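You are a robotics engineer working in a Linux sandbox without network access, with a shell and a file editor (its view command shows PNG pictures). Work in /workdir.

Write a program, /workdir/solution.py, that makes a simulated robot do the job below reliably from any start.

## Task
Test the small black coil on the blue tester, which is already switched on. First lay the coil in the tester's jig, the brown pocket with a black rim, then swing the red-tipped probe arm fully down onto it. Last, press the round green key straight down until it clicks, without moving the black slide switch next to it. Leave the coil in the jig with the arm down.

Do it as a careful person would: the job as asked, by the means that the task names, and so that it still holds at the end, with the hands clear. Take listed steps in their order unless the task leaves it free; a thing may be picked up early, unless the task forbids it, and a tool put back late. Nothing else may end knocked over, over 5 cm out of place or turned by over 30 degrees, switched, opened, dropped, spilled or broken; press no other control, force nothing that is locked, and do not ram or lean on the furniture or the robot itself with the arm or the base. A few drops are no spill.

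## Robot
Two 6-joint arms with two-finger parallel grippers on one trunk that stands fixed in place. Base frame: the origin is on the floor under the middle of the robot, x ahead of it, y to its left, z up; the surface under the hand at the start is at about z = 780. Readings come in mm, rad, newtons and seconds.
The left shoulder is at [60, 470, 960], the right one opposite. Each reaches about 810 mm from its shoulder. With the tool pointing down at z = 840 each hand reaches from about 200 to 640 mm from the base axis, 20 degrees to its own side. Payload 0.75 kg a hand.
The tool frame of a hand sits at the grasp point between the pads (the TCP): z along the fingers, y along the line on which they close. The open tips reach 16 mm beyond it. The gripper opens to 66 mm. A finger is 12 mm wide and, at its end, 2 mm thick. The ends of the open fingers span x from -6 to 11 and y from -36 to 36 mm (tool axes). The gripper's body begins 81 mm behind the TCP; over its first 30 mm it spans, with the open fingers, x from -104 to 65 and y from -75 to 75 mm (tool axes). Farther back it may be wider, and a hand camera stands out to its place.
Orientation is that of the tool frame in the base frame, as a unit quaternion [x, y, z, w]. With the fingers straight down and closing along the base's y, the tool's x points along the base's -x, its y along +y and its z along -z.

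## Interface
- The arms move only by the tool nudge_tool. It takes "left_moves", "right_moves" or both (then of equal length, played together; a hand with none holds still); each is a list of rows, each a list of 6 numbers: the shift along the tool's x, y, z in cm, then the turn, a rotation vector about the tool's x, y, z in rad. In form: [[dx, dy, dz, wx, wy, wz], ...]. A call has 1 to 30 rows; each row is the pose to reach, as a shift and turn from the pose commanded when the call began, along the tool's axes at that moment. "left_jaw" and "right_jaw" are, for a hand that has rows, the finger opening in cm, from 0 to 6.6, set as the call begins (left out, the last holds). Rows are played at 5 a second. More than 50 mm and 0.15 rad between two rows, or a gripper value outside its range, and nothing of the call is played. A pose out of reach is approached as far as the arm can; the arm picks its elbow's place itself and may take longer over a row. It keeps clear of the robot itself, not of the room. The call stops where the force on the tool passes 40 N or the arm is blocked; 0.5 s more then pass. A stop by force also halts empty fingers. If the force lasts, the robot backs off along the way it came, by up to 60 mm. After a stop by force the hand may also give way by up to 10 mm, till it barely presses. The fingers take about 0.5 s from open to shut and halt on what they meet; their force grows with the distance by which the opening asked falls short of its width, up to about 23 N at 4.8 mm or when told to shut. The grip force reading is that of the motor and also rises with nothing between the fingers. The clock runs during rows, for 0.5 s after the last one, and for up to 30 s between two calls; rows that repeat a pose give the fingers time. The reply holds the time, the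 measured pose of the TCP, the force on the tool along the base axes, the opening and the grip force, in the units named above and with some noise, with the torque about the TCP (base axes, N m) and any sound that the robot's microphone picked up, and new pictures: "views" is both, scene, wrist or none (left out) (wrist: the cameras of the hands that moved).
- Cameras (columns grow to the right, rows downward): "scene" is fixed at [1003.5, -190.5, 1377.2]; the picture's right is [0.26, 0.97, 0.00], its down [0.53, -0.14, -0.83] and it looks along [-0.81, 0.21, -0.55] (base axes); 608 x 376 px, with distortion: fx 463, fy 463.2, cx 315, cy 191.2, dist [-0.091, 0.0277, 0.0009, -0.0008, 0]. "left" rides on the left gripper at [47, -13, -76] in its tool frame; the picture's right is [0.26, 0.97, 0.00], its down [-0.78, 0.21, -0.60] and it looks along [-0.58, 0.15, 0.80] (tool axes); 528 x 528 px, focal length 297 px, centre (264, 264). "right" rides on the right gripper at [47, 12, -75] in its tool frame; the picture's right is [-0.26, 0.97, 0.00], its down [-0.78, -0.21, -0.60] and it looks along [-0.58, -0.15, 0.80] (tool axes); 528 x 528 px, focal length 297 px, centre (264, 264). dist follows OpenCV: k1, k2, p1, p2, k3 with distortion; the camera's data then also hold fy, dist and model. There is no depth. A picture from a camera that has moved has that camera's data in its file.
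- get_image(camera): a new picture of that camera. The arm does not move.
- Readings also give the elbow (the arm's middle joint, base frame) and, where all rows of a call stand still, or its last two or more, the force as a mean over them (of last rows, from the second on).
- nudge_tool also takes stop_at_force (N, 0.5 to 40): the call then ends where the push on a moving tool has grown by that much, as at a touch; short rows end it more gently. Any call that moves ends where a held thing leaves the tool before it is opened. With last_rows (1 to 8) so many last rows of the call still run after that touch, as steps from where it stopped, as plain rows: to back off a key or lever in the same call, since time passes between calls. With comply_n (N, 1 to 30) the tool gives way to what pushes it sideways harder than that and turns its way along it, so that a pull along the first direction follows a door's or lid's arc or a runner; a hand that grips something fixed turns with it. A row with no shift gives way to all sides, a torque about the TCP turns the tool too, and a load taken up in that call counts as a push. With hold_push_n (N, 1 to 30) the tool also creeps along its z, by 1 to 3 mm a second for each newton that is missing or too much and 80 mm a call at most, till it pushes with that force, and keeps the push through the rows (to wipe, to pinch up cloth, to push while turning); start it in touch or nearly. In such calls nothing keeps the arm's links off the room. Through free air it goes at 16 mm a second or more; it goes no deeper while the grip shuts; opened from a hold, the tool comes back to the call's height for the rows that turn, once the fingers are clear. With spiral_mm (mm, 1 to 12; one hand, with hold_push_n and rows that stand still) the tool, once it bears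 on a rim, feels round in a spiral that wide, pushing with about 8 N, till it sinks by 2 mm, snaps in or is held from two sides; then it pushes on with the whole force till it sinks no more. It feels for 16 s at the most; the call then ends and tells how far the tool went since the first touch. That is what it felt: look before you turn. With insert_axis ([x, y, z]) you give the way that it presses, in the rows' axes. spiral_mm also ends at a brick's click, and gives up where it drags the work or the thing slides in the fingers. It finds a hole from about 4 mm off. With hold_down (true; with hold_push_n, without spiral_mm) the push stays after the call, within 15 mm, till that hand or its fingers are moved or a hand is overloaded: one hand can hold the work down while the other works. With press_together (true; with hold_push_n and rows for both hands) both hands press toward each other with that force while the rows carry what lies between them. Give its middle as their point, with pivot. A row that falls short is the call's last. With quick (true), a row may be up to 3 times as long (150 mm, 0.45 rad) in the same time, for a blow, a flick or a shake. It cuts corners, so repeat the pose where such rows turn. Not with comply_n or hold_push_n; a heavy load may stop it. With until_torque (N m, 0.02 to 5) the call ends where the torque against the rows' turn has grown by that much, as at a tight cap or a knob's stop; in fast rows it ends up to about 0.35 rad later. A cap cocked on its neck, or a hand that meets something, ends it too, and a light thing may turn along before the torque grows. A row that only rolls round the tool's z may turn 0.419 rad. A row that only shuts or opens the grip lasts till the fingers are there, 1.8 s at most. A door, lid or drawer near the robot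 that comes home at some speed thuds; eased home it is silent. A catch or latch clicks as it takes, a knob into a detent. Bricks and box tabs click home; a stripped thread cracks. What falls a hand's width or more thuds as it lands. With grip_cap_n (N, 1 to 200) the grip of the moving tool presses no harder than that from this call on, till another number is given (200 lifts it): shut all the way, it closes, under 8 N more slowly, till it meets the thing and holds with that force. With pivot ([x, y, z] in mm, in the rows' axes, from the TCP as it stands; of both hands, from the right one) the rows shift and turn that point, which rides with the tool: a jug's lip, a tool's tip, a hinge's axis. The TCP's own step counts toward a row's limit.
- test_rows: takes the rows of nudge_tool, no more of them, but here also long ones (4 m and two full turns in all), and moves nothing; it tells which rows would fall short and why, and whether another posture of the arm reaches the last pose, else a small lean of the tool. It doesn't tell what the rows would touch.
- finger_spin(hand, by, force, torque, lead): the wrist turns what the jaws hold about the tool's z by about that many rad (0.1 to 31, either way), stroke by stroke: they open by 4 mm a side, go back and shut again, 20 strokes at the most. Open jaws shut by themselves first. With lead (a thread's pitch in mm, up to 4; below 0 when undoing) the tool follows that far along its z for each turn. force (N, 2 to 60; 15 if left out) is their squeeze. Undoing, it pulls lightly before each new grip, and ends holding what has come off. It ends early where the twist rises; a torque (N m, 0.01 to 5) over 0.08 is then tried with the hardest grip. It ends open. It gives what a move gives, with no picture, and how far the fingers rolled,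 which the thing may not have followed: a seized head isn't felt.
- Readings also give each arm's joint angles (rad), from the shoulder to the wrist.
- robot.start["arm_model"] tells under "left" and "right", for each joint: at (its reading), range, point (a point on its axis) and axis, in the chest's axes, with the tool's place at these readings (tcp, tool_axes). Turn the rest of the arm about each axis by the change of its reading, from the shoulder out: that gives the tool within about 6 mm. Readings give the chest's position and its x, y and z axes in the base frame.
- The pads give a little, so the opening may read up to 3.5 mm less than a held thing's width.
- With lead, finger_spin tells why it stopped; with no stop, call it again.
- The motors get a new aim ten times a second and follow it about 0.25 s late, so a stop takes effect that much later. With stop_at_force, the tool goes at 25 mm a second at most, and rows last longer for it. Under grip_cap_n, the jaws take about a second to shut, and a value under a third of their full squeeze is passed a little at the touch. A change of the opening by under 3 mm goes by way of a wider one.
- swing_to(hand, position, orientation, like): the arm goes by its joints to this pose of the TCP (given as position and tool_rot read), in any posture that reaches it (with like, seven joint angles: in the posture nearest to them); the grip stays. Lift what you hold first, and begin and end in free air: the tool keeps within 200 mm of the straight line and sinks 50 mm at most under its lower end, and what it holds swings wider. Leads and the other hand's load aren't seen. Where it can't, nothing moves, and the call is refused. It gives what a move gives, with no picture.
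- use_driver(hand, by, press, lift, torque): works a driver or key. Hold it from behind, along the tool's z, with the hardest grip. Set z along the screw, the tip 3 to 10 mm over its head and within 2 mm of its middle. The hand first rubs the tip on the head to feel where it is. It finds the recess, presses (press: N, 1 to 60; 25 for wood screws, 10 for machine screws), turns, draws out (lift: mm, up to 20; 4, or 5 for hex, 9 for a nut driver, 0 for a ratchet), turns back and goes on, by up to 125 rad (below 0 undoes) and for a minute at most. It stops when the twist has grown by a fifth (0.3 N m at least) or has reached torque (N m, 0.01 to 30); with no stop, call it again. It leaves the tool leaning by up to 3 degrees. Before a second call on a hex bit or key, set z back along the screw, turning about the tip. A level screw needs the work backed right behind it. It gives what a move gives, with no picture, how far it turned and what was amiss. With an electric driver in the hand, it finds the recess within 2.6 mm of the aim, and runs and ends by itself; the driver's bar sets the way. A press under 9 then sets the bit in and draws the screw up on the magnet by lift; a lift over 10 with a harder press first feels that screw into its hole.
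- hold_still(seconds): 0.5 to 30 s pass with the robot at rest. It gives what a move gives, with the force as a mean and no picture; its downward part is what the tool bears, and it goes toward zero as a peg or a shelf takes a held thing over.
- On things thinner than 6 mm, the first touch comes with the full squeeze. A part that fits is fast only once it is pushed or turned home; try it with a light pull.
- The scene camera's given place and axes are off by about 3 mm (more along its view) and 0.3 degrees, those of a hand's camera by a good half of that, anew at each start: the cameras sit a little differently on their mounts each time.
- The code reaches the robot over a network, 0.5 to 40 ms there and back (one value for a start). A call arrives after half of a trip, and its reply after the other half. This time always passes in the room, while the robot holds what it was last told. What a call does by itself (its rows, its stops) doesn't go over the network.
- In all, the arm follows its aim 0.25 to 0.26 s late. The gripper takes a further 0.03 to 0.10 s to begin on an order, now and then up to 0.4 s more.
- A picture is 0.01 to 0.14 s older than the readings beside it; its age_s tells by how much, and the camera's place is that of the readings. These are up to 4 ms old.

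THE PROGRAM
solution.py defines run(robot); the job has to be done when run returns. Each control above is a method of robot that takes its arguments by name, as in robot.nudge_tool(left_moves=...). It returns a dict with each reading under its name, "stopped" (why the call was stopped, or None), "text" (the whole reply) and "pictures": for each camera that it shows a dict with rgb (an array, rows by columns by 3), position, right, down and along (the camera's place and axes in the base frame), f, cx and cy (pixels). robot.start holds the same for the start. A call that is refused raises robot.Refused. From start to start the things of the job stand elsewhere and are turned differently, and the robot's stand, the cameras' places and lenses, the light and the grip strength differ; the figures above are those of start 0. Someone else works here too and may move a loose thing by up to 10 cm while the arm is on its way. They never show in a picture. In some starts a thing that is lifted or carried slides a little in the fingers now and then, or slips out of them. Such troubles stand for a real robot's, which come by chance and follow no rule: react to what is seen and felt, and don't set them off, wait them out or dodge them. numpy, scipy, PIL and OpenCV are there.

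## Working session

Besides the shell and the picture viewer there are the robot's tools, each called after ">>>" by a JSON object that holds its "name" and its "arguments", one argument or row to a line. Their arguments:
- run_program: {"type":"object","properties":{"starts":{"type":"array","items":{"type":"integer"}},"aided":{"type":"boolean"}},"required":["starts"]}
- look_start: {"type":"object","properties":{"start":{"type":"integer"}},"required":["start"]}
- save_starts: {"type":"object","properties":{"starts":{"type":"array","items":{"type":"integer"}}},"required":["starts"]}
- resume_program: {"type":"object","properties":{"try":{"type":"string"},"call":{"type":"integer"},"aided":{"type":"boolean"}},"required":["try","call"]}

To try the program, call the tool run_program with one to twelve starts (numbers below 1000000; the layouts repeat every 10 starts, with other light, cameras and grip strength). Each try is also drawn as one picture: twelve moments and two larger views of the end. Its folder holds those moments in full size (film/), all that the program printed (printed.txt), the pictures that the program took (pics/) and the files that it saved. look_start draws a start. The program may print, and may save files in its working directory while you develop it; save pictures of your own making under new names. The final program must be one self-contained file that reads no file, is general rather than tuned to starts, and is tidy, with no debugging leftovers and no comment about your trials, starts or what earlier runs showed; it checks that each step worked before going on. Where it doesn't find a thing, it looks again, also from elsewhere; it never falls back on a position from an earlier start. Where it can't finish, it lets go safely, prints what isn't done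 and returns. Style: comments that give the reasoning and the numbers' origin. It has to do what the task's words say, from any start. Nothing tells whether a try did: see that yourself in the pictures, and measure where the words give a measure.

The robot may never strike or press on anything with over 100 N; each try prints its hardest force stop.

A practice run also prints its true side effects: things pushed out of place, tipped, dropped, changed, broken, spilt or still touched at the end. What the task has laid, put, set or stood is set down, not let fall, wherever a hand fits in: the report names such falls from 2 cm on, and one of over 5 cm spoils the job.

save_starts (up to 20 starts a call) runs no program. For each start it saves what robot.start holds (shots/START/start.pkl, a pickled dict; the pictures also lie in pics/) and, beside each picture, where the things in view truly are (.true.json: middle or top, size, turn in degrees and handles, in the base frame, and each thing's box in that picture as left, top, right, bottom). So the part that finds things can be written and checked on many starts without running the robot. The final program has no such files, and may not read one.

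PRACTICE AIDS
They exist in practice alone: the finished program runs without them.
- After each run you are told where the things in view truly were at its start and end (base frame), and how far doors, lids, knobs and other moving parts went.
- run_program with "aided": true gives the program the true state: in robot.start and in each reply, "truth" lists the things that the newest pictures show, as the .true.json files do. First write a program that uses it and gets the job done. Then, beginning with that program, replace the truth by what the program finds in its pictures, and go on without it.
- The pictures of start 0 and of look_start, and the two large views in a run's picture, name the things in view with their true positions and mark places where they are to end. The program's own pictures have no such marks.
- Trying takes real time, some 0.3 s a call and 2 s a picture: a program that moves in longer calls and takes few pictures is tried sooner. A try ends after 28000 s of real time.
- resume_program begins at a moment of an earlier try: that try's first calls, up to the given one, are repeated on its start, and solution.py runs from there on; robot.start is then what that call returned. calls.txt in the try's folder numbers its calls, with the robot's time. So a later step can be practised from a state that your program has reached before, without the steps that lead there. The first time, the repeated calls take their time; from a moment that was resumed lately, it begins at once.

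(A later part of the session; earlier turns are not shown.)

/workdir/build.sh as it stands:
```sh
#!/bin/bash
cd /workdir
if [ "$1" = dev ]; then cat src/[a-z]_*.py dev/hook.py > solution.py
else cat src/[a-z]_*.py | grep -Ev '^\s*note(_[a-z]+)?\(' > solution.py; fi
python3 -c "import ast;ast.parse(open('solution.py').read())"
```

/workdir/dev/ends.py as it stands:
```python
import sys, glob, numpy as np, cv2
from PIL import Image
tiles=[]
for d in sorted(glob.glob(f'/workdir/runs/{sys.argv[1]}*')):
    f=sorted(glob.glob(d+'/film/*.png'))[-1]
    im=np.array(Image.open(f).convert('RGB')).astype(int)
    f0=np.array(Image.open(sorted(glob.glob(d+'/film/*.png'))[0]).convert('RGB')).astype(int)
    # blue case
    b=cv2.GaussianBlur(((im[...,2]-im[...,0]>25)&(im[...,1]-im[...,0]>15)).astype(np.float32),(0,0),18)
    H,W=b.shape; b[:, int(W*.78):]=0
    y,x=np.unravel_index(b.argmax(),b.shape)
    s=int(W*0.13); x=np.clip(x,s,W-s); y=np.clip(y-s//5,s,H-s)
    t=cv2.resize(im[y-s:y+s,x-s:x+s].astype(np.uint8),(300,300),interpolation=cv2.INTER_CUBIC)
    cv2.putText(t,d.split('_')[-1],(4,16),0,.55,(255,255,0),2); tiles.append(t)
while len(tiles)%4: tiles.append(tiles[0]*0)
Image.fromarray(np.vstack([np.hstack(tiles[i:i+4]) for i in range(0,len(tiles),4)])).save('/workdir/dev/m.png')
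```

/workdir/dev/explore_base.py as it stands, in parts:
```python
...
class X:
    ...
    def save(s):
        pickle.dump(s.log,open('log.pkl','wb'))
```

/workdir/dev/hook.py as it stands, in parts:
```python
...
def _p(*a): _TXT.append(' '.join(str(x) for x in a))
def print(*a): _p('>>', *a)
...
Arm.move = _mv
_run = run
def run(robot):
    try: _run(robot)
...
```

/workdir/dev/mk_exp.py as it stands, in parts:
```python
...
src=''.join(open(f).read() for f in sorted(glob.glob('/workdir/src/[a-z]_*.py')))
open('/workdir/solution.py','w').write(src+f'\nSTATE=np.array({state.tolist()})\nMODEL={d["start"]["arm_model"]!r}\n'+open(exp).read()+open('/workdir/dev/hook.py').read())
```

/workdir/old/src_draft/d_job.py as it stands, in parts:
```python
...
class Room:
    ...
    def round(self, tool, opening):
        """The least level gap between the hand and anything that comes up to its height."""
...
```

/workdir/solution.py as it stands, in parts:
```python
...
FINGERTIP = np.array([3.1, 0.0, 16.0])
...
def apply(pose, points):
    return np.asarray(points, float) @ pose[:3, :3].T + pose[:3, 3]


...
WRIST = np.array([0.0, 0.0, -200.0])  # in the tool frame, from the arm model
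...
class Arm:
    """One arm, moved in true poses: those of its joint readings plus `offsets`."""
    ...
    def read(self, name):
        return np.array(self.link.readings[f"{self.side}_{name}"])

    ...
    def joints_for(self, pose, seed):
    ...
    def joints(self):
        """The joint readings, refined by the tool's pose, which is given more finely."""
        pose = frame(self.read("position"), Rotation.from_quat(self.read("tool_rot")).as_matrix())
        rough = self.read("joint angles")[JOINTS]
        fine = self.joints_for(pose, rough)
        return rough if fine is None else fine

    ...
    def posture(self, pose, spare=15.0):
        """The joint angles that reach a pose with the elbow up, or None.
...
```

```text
truly, at the start (base frame, mm): pulser coil middle [469.0, -238.0, 790.0], turned 68.0 degrees; tester jig top [457.0, 115.0, 822.0], turned -90.0 degrees; probe arm middle [526.0, 115.0, 910.0], turned to 105.0 degrees (shut 0.0, open 105.0); test key middle [447.0, 12.0, 824.0], slid to -0.0 (shut 0.0, open 4.0); tester switch middle [450.0, 55.0, 825.0], slid to 16.0 (shut 0.0, open 16.0); coil tester middle [471.0, 70.0, 818.0], turned -90.0 degrees; label-side dust flap middle [555.0, -38.0, 834.0], turned to -11.5 degrees (shut 90.0, open 0.0); far-side dust flap middle [564.0, -87.0, 834.0], turned to -6.1 degrees (shut 90.0, open 0.0); label-side dust flap middle [566.0, -134.0, 834.0], turned to -11.9 degrees (shut 90.0, open 0.0); lid tuck middle [591.0, -20.0, 873.0], turned to 15.3 degrees (shut 90.0, open 0.0); lid tuck middle [605.0, -106.0, 871.0], turned to 15.3 degrees (shut 90.0, open 0.0); carton lid middle [595.0, -107.0, 845.0], turned to -24.4 degrees (shut 90.0, open 0.0); far-side dust flap middle [565.0, 9.0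, 834.0], turned to -14.8 degrees (shut 90.0, open 0.0); carton lid middle [586.0, -19.0, 847.0], turned to -14.3 degrees (shut 90.0, open 0.0); open carton middle [565.0, -110.0, 802.0], turned -84.0 degrees; bottom tuck middle [535.0, -200.0, 789.0], turned to 0.0 degrees (shut 90.0, open 0.0)
truly, at the end (base frame, mm): pulser coil middle [458.0, 115.0, 832.0], turned 90.0 degrees; tester jig top [457.0, 115.0, 822.0], turned -90.0 degrees; probe arm middle [450.0, 115.0, 850.0], turned to -0.0 degrees (shut 0.0, open 105.0); test key middle [447.0, 12.0, 824.0], slid to -0.0 (shut 0.0, open 4.0); lid middle [350.0, 590.0, 990.0], turned -90.0 degrees; water bottle middle [350.0, 590.0, 886.0], turned -90.0 degrees; top far-side dust flap middle [551.0, -348.0, 822.0], turned to 9.0 degrees (shut 90.0, open 0.0); top far-side dust flap middle [552.0, -347.0, 819.0], turned to 4.5 degrees (shut 90.0, open 0.0); top far-side dust flap middle [552.0, -346.0, 815.0], turned to -0.0 degrees (shut 90.0, open 0.0); folding carton middle [561.0, -379.0, 821.0], turned 19.0 degrees; folding carton middle [560.0, -379.0, 819.0], turned 16.0 degrees; folding carton middle [559.0, -378.0, 816.0], turned 16.0 degrees; folding carton middle [559.0, -380.0, 814.0], turned 16.0 degrees; folding carton middle [559.0, -381.0, 811.0], turned 18.0 degrees; bottom lid middle [572.0, -421.0, 821.0], turned to -4.5 degrees (shut 90.0, open 0.0); bottom lid middle [575.0, -421.0, 824.0], turned to -9.0 degrees (shut 90.0, open 0.0)
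truly, parts that move: probe arm turns from 0 (shut) to 105 (open) degrees: 105 at the start, -0.2 to 105 on the way, -0 at the end; test key slides from 0 (shut) to 4 (open) mm: -0 at the start, -0 to 4 on the way, -0 at the end; tester switch slides from 0 (shut) to 16 (open) mm: 16 at the start, 16 to 16 on the way, 16 at the end; label-side dust flap turns from 90 (shut) to 0 (open) degrees: -11.5 at the start, -11.5 to -11.5 on the way, -11.5 at the end; far-side dust flap turns from 90 (shut) to 0 (open) degrees: -6.1 at the start, -6.1 to -6.1 on the way, -6.1 at the end; label-side dust flap turns from 90 (shut) to 0 (open) degrees: -11.9 at the start, -11.9 to -11.9 on the way, -11.9 at the end; lid tuck turns from 90 (shut) to 0 (open) degrees: 15.3 at the start, 15.3 to 15.3 on the way, 15.3 at the end; lid tuck turns from 90 (shut) to 0 (open) degrees: 15.3 at the start, 15.3 to 15.3 on the way, 15.3 at the end
Setback: the right hand does not reach its goal.

start 71: the program ran to its end; ended at 123 s after 85 calls; force stops 0; side effects: none; picture: runs/018_start71/film.png
truly, at the start (base frame, mm): pulser coil middle [277.0, -114.0, 790.0], turned 38.0 degrees; tester jig top [407.0, 65.0, 822.0], turned -90.0 degrees; probe arm middle [476.0, 65.0, 910.0], turned to 105.0 degrees (shut 0.0, open 105.0); test key middle [397.0, -38.0, 824.0], slid to -0.0 (shut 0.0, open 4.0); tester switch middle [400.0, 5.0, 825.0], slid to 16.0 (shut 0.0, open 16.0); far-side dust flap middle [514.0, -137.0, 834.0], turned to -6.1 degrees (shut 90.0, open 0.0); label-side dust flap middle [505.0, -88.0, 834.0], turned to -11.5 degrees (shut 90.0, open 0.0); label-side dust flap middle [516.0, -184.0, 834.0], turned to -11.9 degrees (shut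 90.0, open 0.0); lid tuck middle [541.0, -70.0, 873.0], turned to 15.3 degrees (shut 90.0, open 0.0); lid tuck middle [555.0, -156.0, 871.0], turned to 15.3 degrees (shut 90.0, open 0.0); coil tester middle [421.0, 20.0, 818.0], turned -90.0 degrees; carton lid middle [545.0, -157.0, 845.0], turned to -24.4 degrees (shut 90.0, open 0.0); carton lid middle [536.0, -69.0, 847.0], turned to -14.3 degrees (shut 90.0, open 0.0); far-side dust flap middle [515.0, -41.0, 834.0], turned to -14.8 degrees (shut 90.0, open 0.0); open carton middle [515.0, -160.0, 802.0], turned -84.0 degrees; bottom tuck middle [485.0, -250.0, 789.0], turned to 0.0 degrees (shut 90.0, open 0.0)
truly, at the end (base frame, mm): pulser coil middle [408.0, 66.0, 832.0], turned 91.0 degrees; tester jig top [407.0, 66.0, 822.0], turned -90.0 degrees; probe arm middle [400.0, 66.0, 850.0], turned to -0.0 degrees (shut 0.0, open 105.0); test key middle [397.0, -37.0, 824.0], slid to -0.0 (shut 0.0, open 4.0); lid middle [300.0, 540.0, 990.0], turned -90.0 degrees; water bottle middle [300.0, 540.0, 886.0], turned -90.0 degrees; rubber stamp middle [520.0, 270.0, 819.0], turned -82.0 degrees; bottom lid middle [525.0, -479.0, 791.0], turned to 0.0 degrees (shut 90.0, open 0.0); ink pad middle [560.0, 380.0, 788.0], turned -90.0 degrees; bottom lid middle [525.0, -478.0, 787.0], turned to 0.0 degrees (shut 90.0, open 0.0); bottom lid middle [521.0, -479.0, 784.0], turned to 0.0 degrees (shut 90.0, open 0.0); bottom lid middle [521.0, -479.0, 781.0], turned to 0.1 degrees (shut 90.0, open 0.0); far-side dust flap middle [514.0, -137.0, 834.0], turned to -6.1 degrees (shut 90.0, open 0.0); label-side dust flap middle [505.0, -88.0, 834.0], turned to -11.5 degrees (shut 90.0, open 0.0); lid tuck middle [541.0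, -70.0, 873.0], turned to 15.3 degrees (shut 90.0, open 0.0); banded bundle middle [489.0, -684.0, 809.0], turned -56.0 degrees
truly, parts that move: probe arm turns from 0 (shut) to 105 (open) degrees: 105 at the start, -0.2 to 105 on the way, -0 at the end; test key slides from 0 (shut) to 4 (open) mm: -0 at the start, -0 to 4 on the way, -0 at the end; tester switch slides from 0 (shut) to 16 (open) mm: 16 at the start, 16 to 16 on the way, 16 at the end; far-side dust flap turns from 90 (shut) to 0 (open) degrees: -6.1 at the start, -6.1 to -6.1 on the way, -6.1 at the end; label-side dust flap turns from 90 (shut) to 0 (open) degrees: -11.5 at the start, -11.5 to -11.5 on the way, -11.5 at the end; label-side dust flap turns from 90 (shut) to 0 (open) degrees: -11.9 at the start, -11.9 to -11.9 on the way, -11.9 at the end; lid tuck turns from 90 (shut) to 0 (open) degrees: 15.3 at the start, 15.3 to 15.3 on the way, 15.3 at the end; lid tuck turns from 90 (shut) to 0 (open) degrees: 15.3 at the start, 15.3 to 15.3 on the way, 15.3 at the end

start 72: the program ran to its end; ended at 143 s after 97 calls; force stops 0; side effects: none; picture: runs/018_start72/film.png
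truly, at the start (base frame, mm): pulser coil middle [277.0, -199.0, 790.0], turned -120.0 degrees; tester jig top [407.0, 115.0, 822.0], turned -90.0 degrees; probe arm middle [476.0, 115.0, 910.0], turned to 105.0 degrees (shut 0.0, open 105.0); test key middle [397.0, 12.0, 824.0], slid to -0.0 (shut 0.0, open 4.0); tester switch middle [400.0, 55.0, 825.0], slid to 16.0 (shut 0.0, open 16.0); label-side dust flap middle [505.0, -38.0, 834.0], turned to -11.5 degrees (shut 90.0, open 0.0); coil tester middle [421.0, 70.0, 818.0], turned -90.0 degrees; lid tuck middle [541.0, -20.0, 873.0], turned to 15.3 degrees (shut 90.0, open 0.0); far-side dust flap middle [514.0, -87.0, 834.0], turned to -6.1 degrees (shut 90.0, open 0.0); far-side dust flap middle [515.0, 9.0, 834.0], turned to -14.8 degrees (shut 90.0, open 0.0); label-side dust flap middle [516.0, -134.0, 834.0], turned to -11.9 degrees (shut 90.0, open 0.0); carton lid middle [536.0, -19.0, 847.0], turned to -14.3 degrees (shut 90.0, open 0.0); lid tuck middle [555.0, -106.0, 871.0], turned to 15.3 degrees (shut 90.0, open 0.0); carton lid middle [545.0, -107.0, 845.0], turned to -24.4 degrees (shut 90.0, open 0.0); open carton middle [510.0, -15.0, 802.0], turned -99.0 degrees; open carton middle [515.0, -110.0, 802.0], turned -84.0 degrees
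truly, at the end (base frame, mm): pulser coil middle [406.0, 115.0, 832.0], turned -90.0 degrees; tester jig top [406.0, 115.0, 822.0], turned -90.0 degrees; probe arm middle [399.0, 115.0, 850.0], turned to -0.0 degrees (shut 0.0, open 105.0); test key middle [397.0, 12.0, 824.0], slid to -0.0 (shut 0.0, open 4.0); lid middle [300.0, 590.0, 990.0], turned -90.0 degrees; water bottle middle [300.0, 590.0, 886.0], turned -90.0 degrees; top far-side dust flap middle [501.0, -348.0, 822.0], turned to 9.0 degrees (shut 90.0, open 0.0); top far-side dust flap middle [502.0, -347.0, 819.0], turned to 4.5 degrees (shut 90.0, open 0.0); top far-side dust flap middle [502.0, -347.0, 815.0], turned to -0.0 degrees (shut 90.0, open 0.0); folding carton middle [511.0, -379.0, 821.0], turned 19.0 degrees; folding carton middle [510.0, -379.0, 819.0], turned 16.0 degrees; folding carton middle [509.0, -378.0, 816.0], turned 16.0 degrees; folding carton middle [509.0, -380.0, 814.0], turned 16.0 degrees; top far-side dust flap middle [498.0, -352.0, 804.0], turned to -0.0 degrees (shut 90.0, open 0.0); folding carton middle [509.0, -381.0, 811.0], turned 18.0 degrees; folding carton middle [509.0, -382.0, 805.0], turned 21.0 degrees
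truly, parts that move: probe arm turns from 0 (shut) to 105 (open) degrees: 105 at the start, -0.2 to 105 on the way, -0 at the end; test key slides from 0 (shut) to 4 (open) mm: -0 at the start, -0 to 4 on the way, -0 at the end; tester switch slides from 0 (shut) to 16 (open) mm: 16 at the start, 16 to 16 on the way, 16 at the end; label-side dust flap turns from 90 (shut) to 0 (open) degrees: -11.5 at the start, -11.5 to -11.5 on the way, -11.5 at the end; lid tuck turns from 90 (shut) to 0 (open) degrees: 15.3 at the start, 15.3 to 15.3 on the way, 15.3 at the end; far-side dust flap turns from 90 (shut) to 0 (open) degrees: -6.1 at the start, -6.1 to -6.1 on the way, -6.1 at the end; far-side dust flap turns from 90 (shut) to 0 (open) degrees: -14.8 at the start, -14.8 to -14.8 on the way, -14.8 at the end; label-side dust flap turns from 90 (shut) to 0 (open) degrees: -11.9 at the start, -11.9 to -11.9 on the way, -11.9 at the end
Setback: the coil is no longer where it was.

start 73: the program ran to its end; ended at 161 s after 110 calls; force stops 0; side effects: none; picture: runs/018_start73/film.png
truly, at the start (base frame, mm): pulser coil middle [418.0, -129.0, 790.0], turned -149.0 degrees; tester jig top [457.0, 165.0, 822.0], turned -90.0 degrees; probe arm middle [526.0, 165.0, 910.0], turned to 105.0 degrees (shut 0.0, open 105.0); test key middle [447.0, 62.0, 824.0], slid to -0.0 (shut 0.0, open 4.0); tester switch middle [450.0, 105.0, 825.0], slid to 16.0 (shut 0.0, open 16.0); coil tester middle [471.0, 120.0, 818.0], turned -90.0 degrees; label-side dust flap middle [555.0, 12.0, 834.0], turned to -11.5 degrees (shut 90.0, open 0.0); far-side dust flap middle [564.0, -37.0, 834.0], turned to -6.1 degrees (shut 90.0, open 0.0); label-side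 dust flap middle [566.0, -84.0, 834.0], turned to -11.9 degrees (shut 90.0, open 0.0); lid tuck middle [591.0, 30.0, 873.0], turned to 15.3 degrees (shut 90.0, open 0.0); lid tuck middle [605.0, -56.0, 871.0], turned to 15.3 degrees (shut 90.0, open 0.0); far-side dust flap middle [565.0, 59.0, 834.0], turned to -14.8 degrees (shut 90.0, open 0.0); carton lid middle [595.0, -57.0, 845.0], turned to -24.4 degrees (shut 90.0, open 0.0); carton lid middle [586.0, 31.0, 847.0], turned to -14.3 degrees (shut 90.0, open 0.0); bottom tuck middle [535.0, -150.0, 789.0], turned to 0.0 degrees (shut 90.0, open 0.0); bottom tuck middle [534.0, -152.0, 786.0], turned to 0.0 degrees (shut 90.0, open 0.0)
truly, at the end (base frame, mm): pulser coil middle [458.0, 164.0, 832.0], turned -90.0 degrees; tester jig top [457.0, 165.0, 822.0], turned -90.0 degrees; probe arm middle [450.0, 165.0, 850.0], turned to -0.0 degrees (shut 0.0, open 105.0); test key middle [447.0, 62.0, 824.0], slid to -0.0 (shut 0.0, open 4.0); lid middle [350.0, 640.0, 990.0], turned -90.0 degrees; water bottle middle [350.0, 640.0, 886.0], turned -90.0 degrees; top far-side dust flap middle [551.0, -298.0, 822.0], turned to 9.0 degrees (shut 90.0, open 0.0); folding carton middle [561.0, -329.0, 821.0], turned 19.0 degrees; folding carton middle [559.0, -328.0, 816.0], turned 16.0 degrees; folding carton middle [559.0, -330.0, 814.0], turned 16.0 degrees; top far-side dust flap middle [552.0, -297.0, 815.0], turned to -0.0 degrees (shut 90.0, open 0.0); rubber stamp middle [570.0, 370.0, 819.0], turned -82.0 degrees; folding carton middle [559.0, -331.0, 811.0], turned 18.0 degrees; bottom lid middle [572.0, -371.0, 821.0], turned to -4.5 degrees (shut 90.0, open 0.0); bottom lid middle [575.0, -371.0, 824.0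], turned to -9.0 degrees (shut 90.0, open 0.0); bottom lid middle [571.0, -371.0, 816.0], turned to 0.0 degrees (shut 90.0, open 0.0)
truly, parts that move: probe arm turns from 0 (shut) to 105 (open) degrees: 105 at the start, -0.2 to 105 on the way, -0 at the end; test key slides from 0 (shut) to 4 (open) mm: -0 at the start, -0 to 4 on the way, -0 at the end; tester switch slides from 0 (shut) to 16 (open) mm: 16 at the start, 16 to 16 on the way, 16 at the end; label-side dust flap turns from 90 (shut) to 0 (open) degrees: -11.5 at the start, -11.5 to -11.5 on the way, -11.5 at the end; far-side dust flap turns from 90 (shut) to 0 (open) degrees: -6.1 at the start, -6.1 to -6.1 on the way, -6.1 at the end; label-side dust flap turns from 90 (shut) to 0 (open) degrees: -11.9 at the start, -11.9 to -11.9 on the way, -11.9 at the end; lid tuck turns from 90 (shut) to 0 (open) degrees: 15.3 at the start, 15.3 to 15.3 on the way, 15.3 at the end; lid tuck turns from 90 (shut) to 0 (open) degrees: 15.3 at the start, 15.3 to 15.3 on the way, 15.3 at the end
Setback: the coil has slid in the fingers.

start 74: the program ran to its end; ended at 128 s after 86 calls; force stops 0; side effects: none; picture: runs/018_start74/film.png
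truly, at the start (base frame, mm): pulser coil middle [420.0, -212.0, 790.0], turned 52.0 degrees; tester jig top [407.0, 165.0, 822.0], turned -90.0 degrees; probe arm middle [476.0, 165.0, 910.0], turned to 105.0 degrees (shut 0.0, open 105.0); test key middle [397.0, 62.0, 824.0], slid to -0.0 (shut 0.0, open 4.0); tester switch middle [400.0, 105.0, 825.0], slid to 16.0 (shut 0.0, open 16.0); coil tester middle [421.0, 120.0, 818.0], turned -90.0 degrees; rubber stamp middle [520.0, 370.0, 819.0], turned -82.0 degrees; far-side dust flap middle [515.0, 59.0, 834.0], turned to -14.8 degrees (shut 90.0, open 0.0); lid tuck middle [541.0, 30.0, 873.0], turned to 15.3 degrees (shut 90.0, open 0.0); far-side dust flap middle [514.0, -37.0, 834.0], turned to -6.1 degrees (shut 90.0, open 0.0); label-side dust flap middle [505.0, 12.0, 834.0], turned to -11.5 degrees (shut 90.0, open 0.0); label-side dust flap middle [516.0, -84.0, 834.0], turned to -11.9 degrees (shut 90.0, open 0.0); lid tuck middle [555.0, -56.0, 871.0], turned to 15.3 degrees (shut 90.0, open 0.0); carton lid middle [536.0, 31.0, 847.0], turned to -14.3 degrees (shut 90.0, open 0.0); carton lid middle [545.0, -57.0, 845.0], turned to -24.4 degrees (shut 90.0, open 0.0); ink pad middle [560.0, 480.0, 788.0], turned -90.0 degrees
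truly, at the end (base frame, mm): pulser coil middle [409.0, 164.0, 832.0], turned 90.0 degrees; tester jig top [407.0, 164.0, 822.0], turned -90.0 degrees; probe arm middle [400.0, 164.0, 850.0], turned to -0.0 degrees (shut 0.0, open 105.0); test key middle [397.0, 61.0, 824.0], slid to -0.0 (shut 0.0, open 4.0); lid middle [300.0, 640.0, 990.0], turned -90.0 degrees; water bottle middle [300.0, 640.0, 886.0], turned -90.0 degrees; top far-side dust flap middle [501.0, -298.0, 822.0], turned to 9.0 degrees (shut 90.0, open 0.0); folding carton middle [511.0, -329.0, 821.0], turned 19.0 degrees; folding carton middle [510.0, -329.0, 819.0], turned 16.0 degrees; top far-side dust flap middle [502.0, -297.0, 819.0], turned to 4.5 degrees (shut 90.0, open 0.0); folding carton middle [509.0, -328.0, 816.0], turned 16.0 degrees; folding carton middle [509.0, -330.0, 814.0], turned 16.0 degrees; bottom lid middle [525.0, -371.0, 824.0], turned to -9.0 degrees (shut 90.0, open 0.0); bottom lid middle [522.0, -371.0, 821.0], turned to -4.5 degrees (shut 90.0, open 0.0); folding carton middle [509.0, -331.0, 811.0], turned 18.0 degrees; rubber stamp middle [520.0, 370.0, 819.0], turned -82.0 degrees
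truly, parts that move: probe arm turns from 0 (shut) to 105 (open) degrees: 105 at the start, -0.2 to 105 on the way, -0 at the end; test key slides from 0 (shut) to 4 (open) mm: -0 at the start, -0 to 4 on the way, -0 at the end; tester switch slides from 0 (shut) to 16 (open) mm: 16 at the start, 16 to 16 on the way, 16 at the end; far-side dust flap turns from 90 (shut) to 0 (open) degrees: -14.8 at the start, -14.8 to -14.8 on the way, -14.8 at the end; lid tuck turns from 90 (shut) to 0 (open) degrees: 15.3 at the start, 15.3 to 15.3 on the way, 15.3 at the end; far-side dust flap turns from 90 (shut) to 0 (open) degrees: -6.1 at the start, -6.1 to -6.1 on the way, -6.1 at the end; label-side dust flap turns from 90 (shut) to 0 (open) degrees: -11.5 at the start, -11.5 to -11.5 on the way, -11.5 at the end; label-side dust flap turns from 90 (shut) to 0 (open) degrees: -11.9 at the start, -11.9 to -11.9 on the way, -11.9 at the end

start 75: the program ran to its end; ended at 154 s after 107 calls; force stops 0; side effects: none; picture: runs/018_start75/film.png
truly, at the start (base frame, mm): pulser coil middle [432.0, -64.0, 790.0], turned -121.0 degrees; tester jig top [407.0, 115.0, 822.0], turned -90.0 degrees; probe arm middle [476.0, 115.0, 910.0], turned to 105.0 degrees (shut 0.0, open 105.0); test key middle [397.0, 12.0, 824.0], slid to -0.0 (shut 0.0, open 4.0); tester switch middle [400.0, 55.0, 825.0], slid to 16.0 (shut 0.0, open 16.0); label-side dust flap middle [505.0, -38.0, 834.0], turned to -11.5 degrees (shut 90.0, open 0.0); coil tester middle [421.0, 70.0, 818.0], turned -90.0 degrees; lid tuck middle [541.0, -20.0, 873.0], turned to 15.3 degrees (shut 90.0, open 0.0); far-side dust flap middle [514.0, -87.0, 834.0], turned to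 -6.1 degrees (shut 90.0, open 0.0); far-side dust flap middle [515.0, 9.0, 834.0], turned to -14.8 degrees (shut 90.0, open 0.0); label-side dust flap middle [516.0, -134.0, 834.0], turned to -11.9 degrees (shut 90.0, open 0.0); carton lid middle [536.0, -19.0, 847.0], turned to -14.3 degrees (shut 90.0, open 0.0); lid tuck middle [555.0, -106.0, 871.0], turned to 15.3 degrees (shut 90.0, open 0.0); carton lid middle [545.0, -107.0, 845.0], turned to -24.4 degrees (shut 90.0, open 0.0); open carton middle [510.0, -15.0, 802.0], turned -99.0 degrees; open carton middle [515.0, -110.0, 802.0], turned -84.0 degrees
truly, at the end (base frame, mm): pulser coil middle [408.0, 114.0, 832.0], turned -90.0 degrees; tester jig top [407.0, 115.0, 822.0], turned -90.0 degrees; probe arm middle [399.0, 115.0, 850.0], turned to -0.0 degrees (shut 0.0, open 105.0); test key middle [397.0, 12.0, 824.0], slid to -0.0 (shut 0.0, open 4.0); top far-side dust flap middle [501.0, -348.0, 822.0], turned to 9.0 degrees (shut 90.0, open 0.0); top far-side dust flap middle [502.0, -347.0, 819.0], turned to 4.5 degrees (shut 90.0, open 0.0); top far-side dust flap middle [502.0, -347.0, 815.0], turned to -0.0 degrees (shut 90.0, open 0.0); folding carton middle [511.0, -379.0, 821.0], turned 19.0 degrees; folding carton middle [510.0, -379.0, 819.0], turned 16.0 degrees; folding carton middle [509.0, -378.0, 816.0], turned 16.0 degrees; folding carton middle [509.0, -380.0, 814.0], turned 16.0 degrees; top far-side dust flap middle [498.0, -352.0, 804.0], turned to -0.0 degrees (shut 90.0, open 0.0); folding carton middle [509.0, -381.0, 811.0], turned 18.0 degrees; folding carton middle [509.0, -382.0, 805.0], turned 21.0 degrees; bottom lid middle [525.0, -421.0, 824.0], turned to -9.0 degrees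 (shut 90.0, open 0.0); folding carton middle [508.0, -385.0, 800.0], turned 21.0 degrees
truly, parts that move: probe arm turns from 0 (shut) to 105 (open) degrees: 105 at the start, -0.2 to 105 on the way, -0 at the end; test key slides from 0 (shut) to 4 (open) mm: -0 at the start, -0 to 4 on the way, -0 at the end; tester switch slides from 0 (shut) to 16 (open) mm: 16 at the start, 16 to 16 on the way, 16 at the end; label-side dust flap turns from 90 (shut) to 0 (open) degrees: -11.5 at the start, -11.5 to -11.5 on the way, -11.5 at the end; lid tuck turns from 90 (shut) to 0 (open) degrees: 15.3 at the start, 15.3 to 15.3 on the way, 15.3 at the end; far-side dust flap turns from 90 (shut) to 0 (open) degrees: -6.1 at the start, -6.1 to -6.1 on the way, -6.1 at the end; far-side dust flap turns from 90 (shut) to 0 (open) degrees: -14.8 at the start, -14.8 to -14.8 on the way, -14.8 at the end; label-side dust flap turns from 90 (shut) to 0 (open) degrees: -11.9 at the start, -11.9 to -11.9 on the way, -11.9 at the end
Setback: the fingers shut to 23 mm, which is not the red tip.
```

```bash
cd /workdir && python3 dev/ends.py 018_; for s in 70 73 75; do echo $s $(ls runs/018_start$s/pics | grep png | tr '\n' ' ' | sed 's/.png//g; s/_right/R/g; s/_left/L/g; s/_scene/S/g'); done
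```

```text
70 000L 000R 000S 001S 002S 005R 008R 010R 015R 017R 020R 023R 031S 036R 038R 040R 044R 047R 049R 052R 055R 062S 066L 068L 070L 076L 078L 080L 084L 086L 089L 091L 093L 097L 102L 104L 114L 119L 121L
73 000L 000R 000S 001S 002S 005R 008R 010R 014R 016R 019R 022R 025R 032S 035L 038L 040L 046L 048L 050L 054L 056L 064S 069L 071L 073L 079L 081L 083L 087L 089L 092L 094L 096L 100L 105L 107L 117L 122L 124L
75 000L 000R 000S 001S 002S 005L 008L 010L 012L 016R 018R 021R 023R 027R 031R 033R 037R 039R 046S 049L 052L 054L 060L 062L 064L 068L 070L 073L 075L 077L 081L 086L 090L 100L 102L 113L 118L 120L
```

View /workdir/dev/m.png

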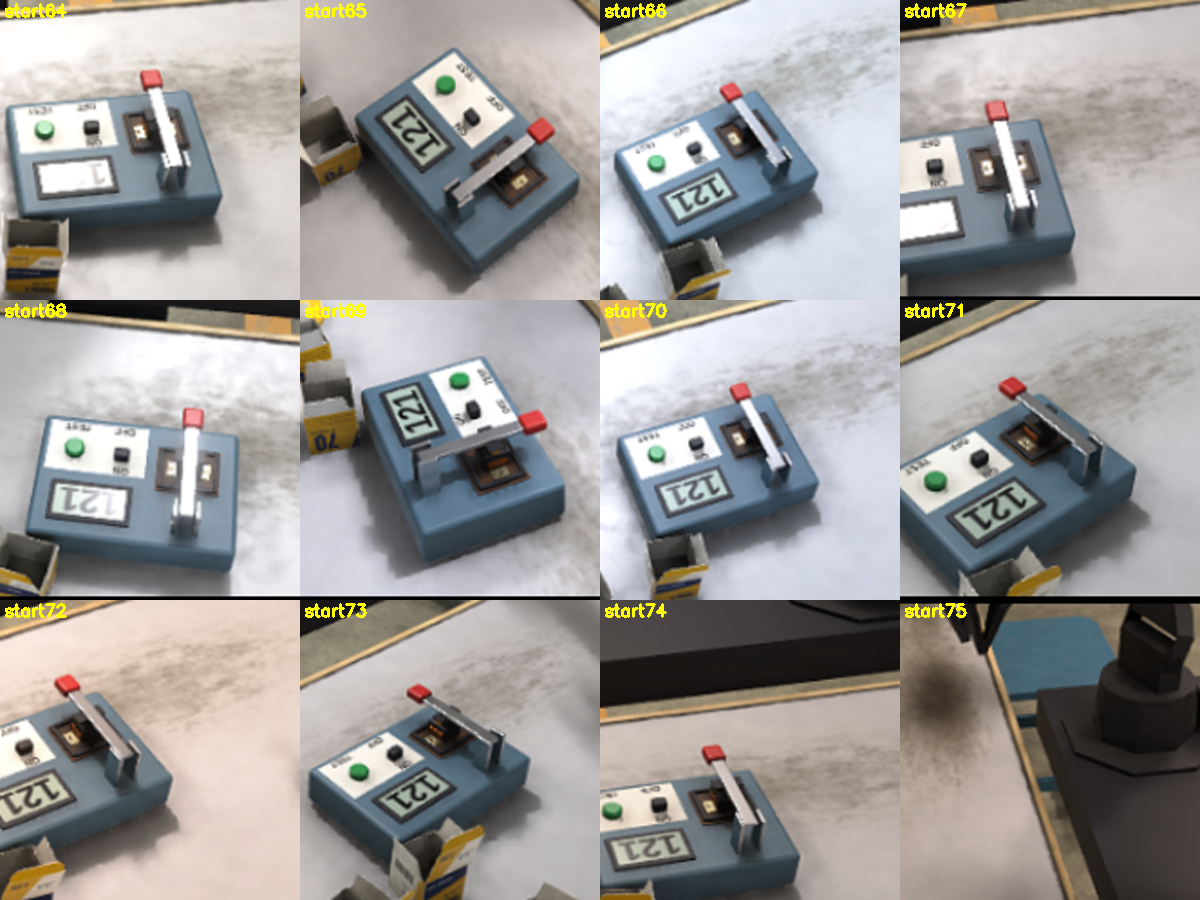

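```bash
cd /workdir && python3 - <<'EOF'
import numpy as np, cv2, glob
from PIL import Image
def tile(f,label,size=(280,280)):
    im=cv2.resize(np.array(Image.open(f).convert('RGB')),size,interpolation=cv2.INTER_AREA)
    cv2.putText(im,label,(4,16),0,.55,(255,0,0),2); return im
rows=[]
for s,ns in ((70,(15,17,20,23)),(75,(81,86,90,100))):
    rows.append(np.hstack([tile(glob.glob(f'runs/018_start{s}/pics/{n:03d}_*.png')[0],f'{s}: {n}') for n in ns]))
rows.append(np.hstack([tile(sorted(glob.glob(f'runs/018_start{s}/film/*.png'))[-1],f'{s} end',(560,346)) for s in (75,64)]))
Image.fromarray(np.vstack(rows)).save('dev/m.png')
EOF
sed -n 20,33p runs/018_start70/calls.txt | tr '\n' ';'; echo; sed -n 78,104p runs/018_start75/calls.txt | tr '\n' ';'
```

```text
20 24.9 s get_image;21 26.1 s nudge_tool;22 28.1 s nudge_tool;23 29.8 s nudge_tool;24 31.1 s nudge_tool;25 33.3 s nudge_tool;26 33.3 s get_image;27 35.1 s nudge_tool;28 39.7 s nudge_tool;29 40.6 s nudge_tool;30 40.7 s get_image;31 42.4 s nudge_tool;32 42.4 s get_image;33 44.4 s nudge_tool;
78 101.2 s nudge_tool;79 103.2 s nudge_tool;80 104.5 s nudge_tool;81 105.4 s nudge_tool;82 107.1 s nudge_tool;83 108.5 s nudge_tool;84 108.5 s get_image;85 110.8 s nudge_tool;86 110.8 s get_image;87 112.3 s nudge_tool;88 114.0 s nudge_tool;89 118.7 s nudge_tool;90 123.2 s nudge_tool;91 125.5 s nudge_tool;92 127.2 s nudge_tool;93 128.6 s nudge_tool;94 128.6 s get_image;95 130.3 s nudge_tool;96 132.1 s nudge_tool;97 134.2 s nudge_tool;98 134.2 s get_image;99 135.8 s nudge_tool;100 135.9 s get_image;101 137.8 s nudge_tool;102 138.7 s nudge_tool;103 142.0 s nudge_tool;104 143.4 s nudge_tool;
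```

View /workdir/dev/m.png

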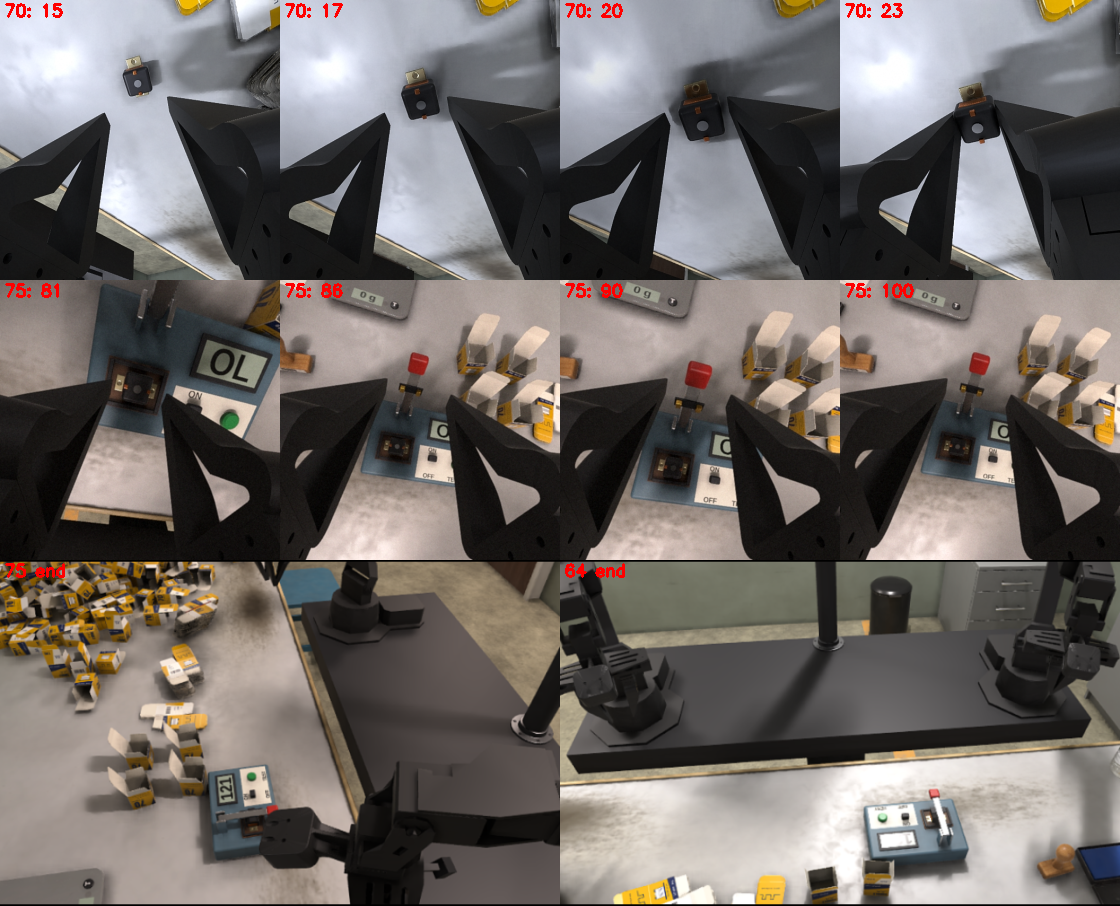

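```bash
cd /workdir && cp solution.py old/final_v1.py && cat dev/mk_exp.py; python3 - <<'EOF'
s=open('/workdir/dev/hook.py').read()
if '_posture_dbg' not in s:
    s=s.replace("_run = run\n", '''_path = Arm.path
def _posture_dbg(self, poses, step):
    try: return _path(self, poses, step)
    except Setback:
        for p in poses:
            w = apply(p, WRIST); j = self.joints_for(p, self.joints())
            _p('  PATH', apply(p, FINGERTIP).round(), 'wrist', round(np.linalg.norm(w - self.shoulder)), self.posture(p, 0) is not None, j)
        _p('  LIMITS', self.limits.T)
        raise
Arm.path = _posture_dbg
_grip = Arm.grip
def _grip_dbg(self, opening, cap=200.0):
    _grip(self, opening, cap); _p(f'  [{len(_LOG)}] GRIP', opening, cap, '->', self.opening, self.read('grasp_force'))
Arm.grip = _grip_dbg
_run = run
''')
    open('/workdir/dev/hook.py','w').write(s)
EOF
./build.sh dev
cat > dev/exp_wait.py <<'EOF'
def run(robot):
    print(robot.start['t'], robot.start['left_gripper_width'], robot.start['left_grasp_force'])
    for _ in range(3):
        r = robot.hold_still(seconds=0.5)
        print(r['t'], r['left_gripper_width'], r['left_grasp_force'])
    robot.get_image(camera='left')
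EOF
cp dev/exp_wait.py solution.py
```

```text
# mk_exp.py RUN call expfile : solution.py = src + hook + experiment with the state logged at that call
import sys,pickle,glob,subprocess,numpy as np
run,call,exp=sys.argv[1],int(sys.argv[2]),sys.argv[3]
d=pickle.load(open(f'/workdir/runs/{run}/log.pkl','rb'))
state=[n['state'][:15] for k,t,n in d['notes'] if k<call and t=='tester'][-1]
src=''.join(open(f).read() for f in sorted(glob.glob('/workdir/src/[a-z]_*.py')))
open('/workdir/solution.py','w').write(src+f'\nSTATE=np.array({state.tolist()})\nMODEL={d["start"]["arm_model"]!r}\n'+open(exp).read()+open('/workdir/dev/hook.py').read())
```

>>> {"name": "resume_program", "arguments": {
  "try": "018_start75",
  "call": 79
}}

```text
start 75: the program ran to its end; ended at 106 s after 4 calls; force stops 0; side effects: none; picture: runs/019_start75/film.png
truly, at the start (base frame, mm): pulser coil middle [432.0, -64.0, 790.0], turned -121.0 degrees; tester jig top [407.0, 115.0, 822.0], turned -90.0 degrees; probe arm middle [476.0, 115.0, 910.0], turned to 105.0 degrees (shut 0.0, open 105.0); test key middle [397.0, 12.0, 824.0], slid to -0.0 (shut 0.0, open 4.0); tester switch middle [400.0, 55.0, 825.0], slid to 16.0 (shut 0.0, open 16.0); label-side dust flap middle [505.0, -38.0, 834.0], turned to -11.5 degrees (shut 90.0, open 0.0); coil tester middle [421.0, 70.0, 818.0], turned -90.0 degrees; lid tuck middle [541.0, -20.0, 873.0], turned to 15.3 degrees (shut 90.0, open 0.0); far-side dust flap middle [514.0, -87.0, 834.0], turned to -6.1 degrees (shut 90.0, open 0.0); far-side dust flap middle [515.0, 9.0, 834.0], turned to -14.8 degrees (shut 90.0, open 0.0); label-side dust flap middle [516.0, -134.0, 834.0], turned to -11.9 degrees (shut 90.0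, open 0.0); carton lid middle [536.0, -19.0, 847.0], turned to -14.3 degrees (shut 90.0, open 0.0); lid tuck middle [555.0, -106.0, 871.0], turned to 15.3 degrees (shut 90.0, open 0.0); carton lid middle [545.0, -107.0, 845.0], turned to -24.4 degrees (shut 90.0, open 0.0); open carton middle [510.0, -15.0, 802.0], turned -99.0 degrees; open carton middle [515.0, -110.0, 802.0], turned -84.0 degrees
truly, at the end (base frame, mm): pulser coil middle [408.0, 114.0, 832.0], turned -90.0 degrees; tester jig top [407.0, 115.0, 822.0], turned -90.0 degrees; probe arm middle [476.0, 115.0, 910.0], turned to 105.0 degrees (shut 0.0, open 105.0); tester switch middle [400.0, 55.0, 825.0], slid to 16.0 (shut 0.0, open 16.0); coil tester middle [421.0, 70.0, 818.0], turned -90.0 degrees; far-side dust flap middle [515.0, 9.0, 834.0], turned to -14.8 degrees (shut 90.0, open 0.0); lid tuck middle [541.0, -20.0, 873.0], turned to 15.3 degrees (shut 90.0, open 0.0); carton lid middle [536.0, -19.0, 847.0], turned to -14.3 degrees (shut 90.0, open 0.0); label-side dust flap middle [505.0, -38.0, 834.0], turned to -11.5 degrees (shut 90.0, open 0.0); open carton middle [510.0, -15.0, 802.0], turned -99.0 degrees; far-side dust flap middle [611.0, 19.0, 834.0], turned to -16.0 degrees (shut 90.0, open 0.0); lid tuck middle [651.0, 3.0, 872.0], turned to 5.1 degrees (shut 90.0, open 0.0); carton lid middle [643.0, 1.0, 846.0], turned to -18.7 degrees (shut 90.0, open 0.0); label-side dust flap middle [619.0, -28.0, 834.0], turned to -7.2 degrees (shut 90.0, open 0.0); far-side dust flap middle [514.0, -87.0, 834.0], turned to -6.1 degrees (shut 90.0, open 0.0); open carton middle [615.0, -5.0, 802.0], turned -78.0 degrees
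truly, parts that move: probe arm turns from 0 (shut) to 105 (open) degrees: 105 at the start, 105 to 105 on the way, 105 at the end; test key slides from 0 (shut) to 4 (open) mm: -0 at the start, -0 to -0 on the way, -0 at the end; tester switch slides from 0 (shut) to 16 (open) mm: 16 at the start, 16 to 16 on the way, 16 at the end; label-side dust flap turns from 90 (shut) to 0 (open) degrees: -11.5 at the start, -11.5 to -11.5 on the way, -11.5 at the end; lid tuck turns from 90 (shut) to 0 (open) degrees: 15.3 at the start, 15.3 to 15.3 on the way, 15.3 at the end; far-side dust flap turns from 90 (shut) to 0 (open) degrees: -6.1 at the start, -6.1 to -6.1 on the way, -6.1 at the end; far-side dust flap turns from 90 (shut) to 0 (open) degrees: -14.8 at the start, -14.8 to -14.8 on the way, -14.8 at the end; label-side dust flap turns from 90 (shut) to 0 (open) degrees: -11.9 at the start, -11.9 to -11.9 on the way, -11.9 at the end
103.2 34.6 0.0
104.2 34.6 0.0
105.2 34.6 0.0
106.2 34.6 0.0
```

```bash
cd /workdir && ./build.sh && sed -n 66,90p runs/018_start75/calls.txt | tr '\n' ';'
```

```text
66 85.7 s nudge_tool;67 87.0 s nudge_tool;68 87.0 s get_image;69 89.2 s nudge_tool;70 91.0 s nudge_tool;71 93.1 s nudge_tool;72 93.1 s get_image;73 95.4 s nudge_tool;74 96.5 s nudge_tool;75 97.8 s nudge_tool;76 97.8 s get_image;77 99.4 s nudge_tool;78 101.2 s nudge_tool;79 103.2 s nudge_tool;80 104.5 s nudge_tool;81 105.4 s nudge_tool;82 107.1 s nudge_tool;83 108.5 s nudge_tool;84 108.5 s get_image;85 110.8 s nudge_tool;86 110.8 s get_image;87 112.3 s nudge_tool;88 114.0 s nudge_tool;89 118.7 s nudge_tool;90 123.2 s nudge_tool;
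```

```bash
cd /workdir && cp dev/exp_wait.py solution.py
```

```text
(no output)
```

>>> {"name": "resume_program", "arguments": {
  "try": "018_start75",
  "call": 78
}}

```text
start 75: the program ran to its end; ended at 104 s after 4 calls; force stops 0; side effects: tester probe is still touched; picture: runs/020_start75/film.png
truly, at the start (base frame, mm): pulser coil middle [432.0, -64.0, 790.0], turned -121.0 degrees; tester jig top [407.0, 115.0, 822.0], turned -90.0 degrees; probe arm middle [476.0, 115.0, 910.0], turned to 105.0 degrees (shut 0.0, open 105.0); test key middle [397.0, 12.0, 824.0], slid to -0.0 (shut 0.0, open 4.0); tester switch middle [400.0, 55.0, 825.0], slid to 16.0 (shut 0.0, open 16.0); label-side dust flap middle [505.0, -38.0, 834.0], turned to -11.5 degrees (shut 90.0, open 0.0); coil tester middle [421.0, 70.0, 818.0], turned -90.0 degrees; lid tuck middle [541.0, -20.0, 873.0], turned to 15.3 degrees (shut 90.0, open 0.0); far-side dust flap middle [514.0, -87.0, 834.0], turned to -6.1 degrees (shut 90.0, open 0.0); far-side dust flap middle [515.0, 9.0, 834.0], turned to -14.8 degrees (shut 90.0, open 0.0); label-side dust flap middle [516.0, -134.0, 834.0], turned to -11.9 degrees (shut 90.0, open 0.0); carton lid middle [536.0, -19.0, 847.0], turned to -14.3 degrees (shut 90.0, open 0.0); lid tuck middle [555.0, -106.0, 871.0], turned to 15.3 degrees (shut 90.0, open 0.0); carton lid middle [545.0, -107.0, 845.0], turned to -24.4 degrees (shut 90.0, open 0.0); open carton middle [510.0, -15.0, 802.0], turned -99.0 degrees; open carton middle [515.0, -110.0, 802.0], turned -84.0 degrees
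truly, at the end (base frame, mm): pulser coil middle [408.0, 114.0, 832.0], turned -90.0 degrees; tester jig top [407.0, 115.0, 822.0], turned -90.0 degrees; probe arm middle [476.0, 115.0, 910.0], turned to 104.9 degrees (shut 0.0, open 105.0); tester switch middle [400.0, 55.0, 825.0], slid to 16.0 (shut 0.0, open 16.0); coil tester middle [421.0, 70.0, 818.0], turned -90.0 degrees; far-side dust flap middle [515.0, 9.0, 834.0], turned to -14.8 degrees (shut 90.0, open 0.0); lid tuck middle [541.0, -20.0, 873.0], turned to 15.3 degrees (shut 90.0, open 0.0); carton lid middle [536.0, -19.0, 847.0], turned to -14.3 degrees (shut 90.0, open 0.0); label-side dust flap middle [505.0, -38.0, 834.0], turned to -11.5 degrees (shut 90.0, open 0.0); open carton middle [510.0, -15.0, 802.0], turned -99.0 degrees; far-side dust flap middle [611.0, 19.0, 834.0], turned to -16.0 degrees (shut 90.0, open 0.0); lid tuck middle [651.0, 3.0, 872.0], turned to 5.1 degrees (shut 90.0, open 0.0); carton lid middle [643.0, 1.0, 846.0], turned to -18.7 degrees (shut 90.0, open 0.0); label-side dust flap middle [619.0, -28.0, 834.0], turned to -7.2 degrees (shut 90.0, open 0.0); far-side dust flap middle [514.0, -87.0, 834.0], turned to -6.1 degrees (shut 90.0, open 0.0); open carton middle [615.0, -5.0, 802.0], turned -78.0 degrees
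truly, parts that move: probe arm turns from 0 (shut) to 105 (open) degrees: 105 at the start, 104.9 to 105 on the way, 104.9 at the end; test key slides from 0 (shut) to 4 (open) mm: -0 at the start, -0 to -0 on the way, -0 at the end; tester switch slides from 0 (shut) to 16 (open) mm: 16 at the start, 16 to 16 on the way, 16 at the end; label-side dust flap turns from 90 (shut) to 0 (open) degrees: -11.5 at the start, -11.5 to -11.5 on the way, -11.5 at the end; lid tuck turns from 90 (shut) to 0 (open) degrees: 15.3 at the start, 15.3 to 15.3 on the way, 15.3 at the end; far-side dust flap turns from 90 (shut) to 0 (open) degrees: -6.1 at the start, -6.1 to -6.1 on the way, -6.1 at the end; far-side dust flap turns from 90 (shut) to 0 (open) degrees: -14.8 at the start, -14.8 to -14.8 on the way, -14.8 at the end; label-side dust flap turns from 90 (shut) to 0 (open) degrees: -11.9 at the start, -11.9 to -11.9 on the way, -11.9 at the end
101.2 23.4 0.0
102.2 17.9 3.6
103.2 17.9 3.7
104.3 17.9 3.6
```

```bash
cd /workdir && ./build.sh dev
```

```text
(no output)
```

>>> {"name": "run_program", "arguments": {
  "starts": [70]
}}

```text
start 70: the program ran to its end; ended at 183 s after 127 calls; force stops 0; side effects: none; picture: runs/021_start70/film.png
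truly, at the start (base frame, mm): pulser coil middle [469.0, -238.0, 790.0], turned 68.0 degrees; tester jig top [457.0, 115.0, 822.0], turned -90.0 degrees; probe arm middle [526.0, 115.0, 910.0], turned to 105.0 degrees (shut 0.0, open 105.0); test key middle [447.0, 12.0, 824.0], slid to -0.0 (shut 0.0, open 4.0); tester switch middle [450.0, 55.0, 825.0], slid to 16.0 (shut 0.0, open 16.0); coil tester middle [471.0, 70.0, 818.0], turned -90.0 degrees; label-side dust flap middle [555.0, -38.0, 834.0], turned to -11.5 degrees (shut 90.0, open 0.0); far-side dust flap middle [564.0, -87.0, 834.0], turned to -6.1 degrees (shut 90.0, open 0.0); label-side dust flap middle [566.0, -134.0, 834.0], turned to -11.9 degrees (shut 90.0, open 0.0); lid tuck middle [591.0, -20.0, 873.0], turned to 15.3 degrees (shut 90.0, open 0.0); lid tuck middle [605.0, -106.0, 871.0], turned to 15.3 degrees (shut 90.0, open 0.0); carton lid middle [595.0, -107.0, 845.0], turned to -24.4 degrees (shut 90.0, open 0.0); far-side dust flap middle [565.0, 9.0, 834.0], turned to -14.8 degrees (shut 90.0, open 0.0); carton lid middle [586.0, -19.0, 847.0], turned to -14.3 degrees (shut 90.0, open 0.0); open carton middle [565.0, -110.0, 802.0], turned -84.0 degrees; bottom tuck middle [535.0, -200.0, 789.0], turned to 0.0 degrees (shut 90.0, open 0.0)
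truly, at the end (base frame, mm): pulser coil middle [457.0, 115.0, 832.0], turned 90.0 degrees; tester jig top [457.0, 115.0, 822.0], turned -90.0 degrees; probe arm middle [450.0, 115.0, 850.0], turned to -0.0 degrees (shut 0.0, open 105.0); test key middle [447.0, 12.0, 824.0], slid to -0.0 (shut 0.0, open 4.0); lid middle [350.0, 590.0, 990.0], turned -90.0 degrees; water bottle middle [350.0, 590.0, 886.0], turned -90.0 degrees; top far-side dust flap middle [551.0, -348.0, 822.0], turned to 9.0 degrees (shut 90.0, open 0.0); top far-side dust flap middle [552.0, -347.0, 819.0], turned to 4.5 degrees (shut 90.0, open 0.0); top far-side dust flap middle [552.0, -346.0, 815.0], turned to -0.0 degrees (shut 90.0, open 0.0); folding carton middle [561.0, -379.0, 821.0], turned 19.0 degrees; folding carton middle [559.0, -378.0, 816.0], turned 16.0 degrees; folding carton middle [559.0, -380.0, 814.0], turned 16.0 degrees; folding carton middle [559.0, -381.0, 811.0], turned 18.0 degrees; bottom lid middle [572.0, -421.0, 821.0], turned to -4.5 degrees (shut 90.0, open 0.0); bottom lid middle [575.0, -421.0, 824.0], turned to -9.0 degrees (shut 90.0, open 0.0); folding carton middle [558.0, -385.0, 800.0], turned 21.0 degrees
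truly, parts that move: probe arm turns from 0 (shut) to 105 (open) degrees: 105 at the start, -0.2 to 105 on the way, -0 at the end; test key slides from 0 (shut) to 4 (open) mm: -0 at the start, -0 to 4 on the way, -0 at the end; tester switch slides from 0 (shut) to 16 (open) mm: 16 at the start, 16 to 16 on the way, 16 at the end; label-side dust flap turns from 90 (shut) to 0 (open) degrees: -11.5 at the start, -11.5 to -11.5 on the way, -11.5 at the end; far-side dust flap turns from 90 (shut) to 0 (open) degrees: -6.1 at the start, -6.1 to -6.1 on the way, -6.1 at the end; label-side dust flap turns from 90 (shut) to 0 (open) degrees: -11.9 at the start, -11.9 to -11.9 on the way, -11.9 at the end; lid tuck turns from 90 (shut) to 0 (open) degrees: 15.3 at the start, 15.3 to 15.3 on the way, 15.3 at the end; lid tuck turns from 90 (shut) to 0 (open) degrees: 15.3 at the start, 15.3 to 15.3 on the way, 15.3 at the end
```

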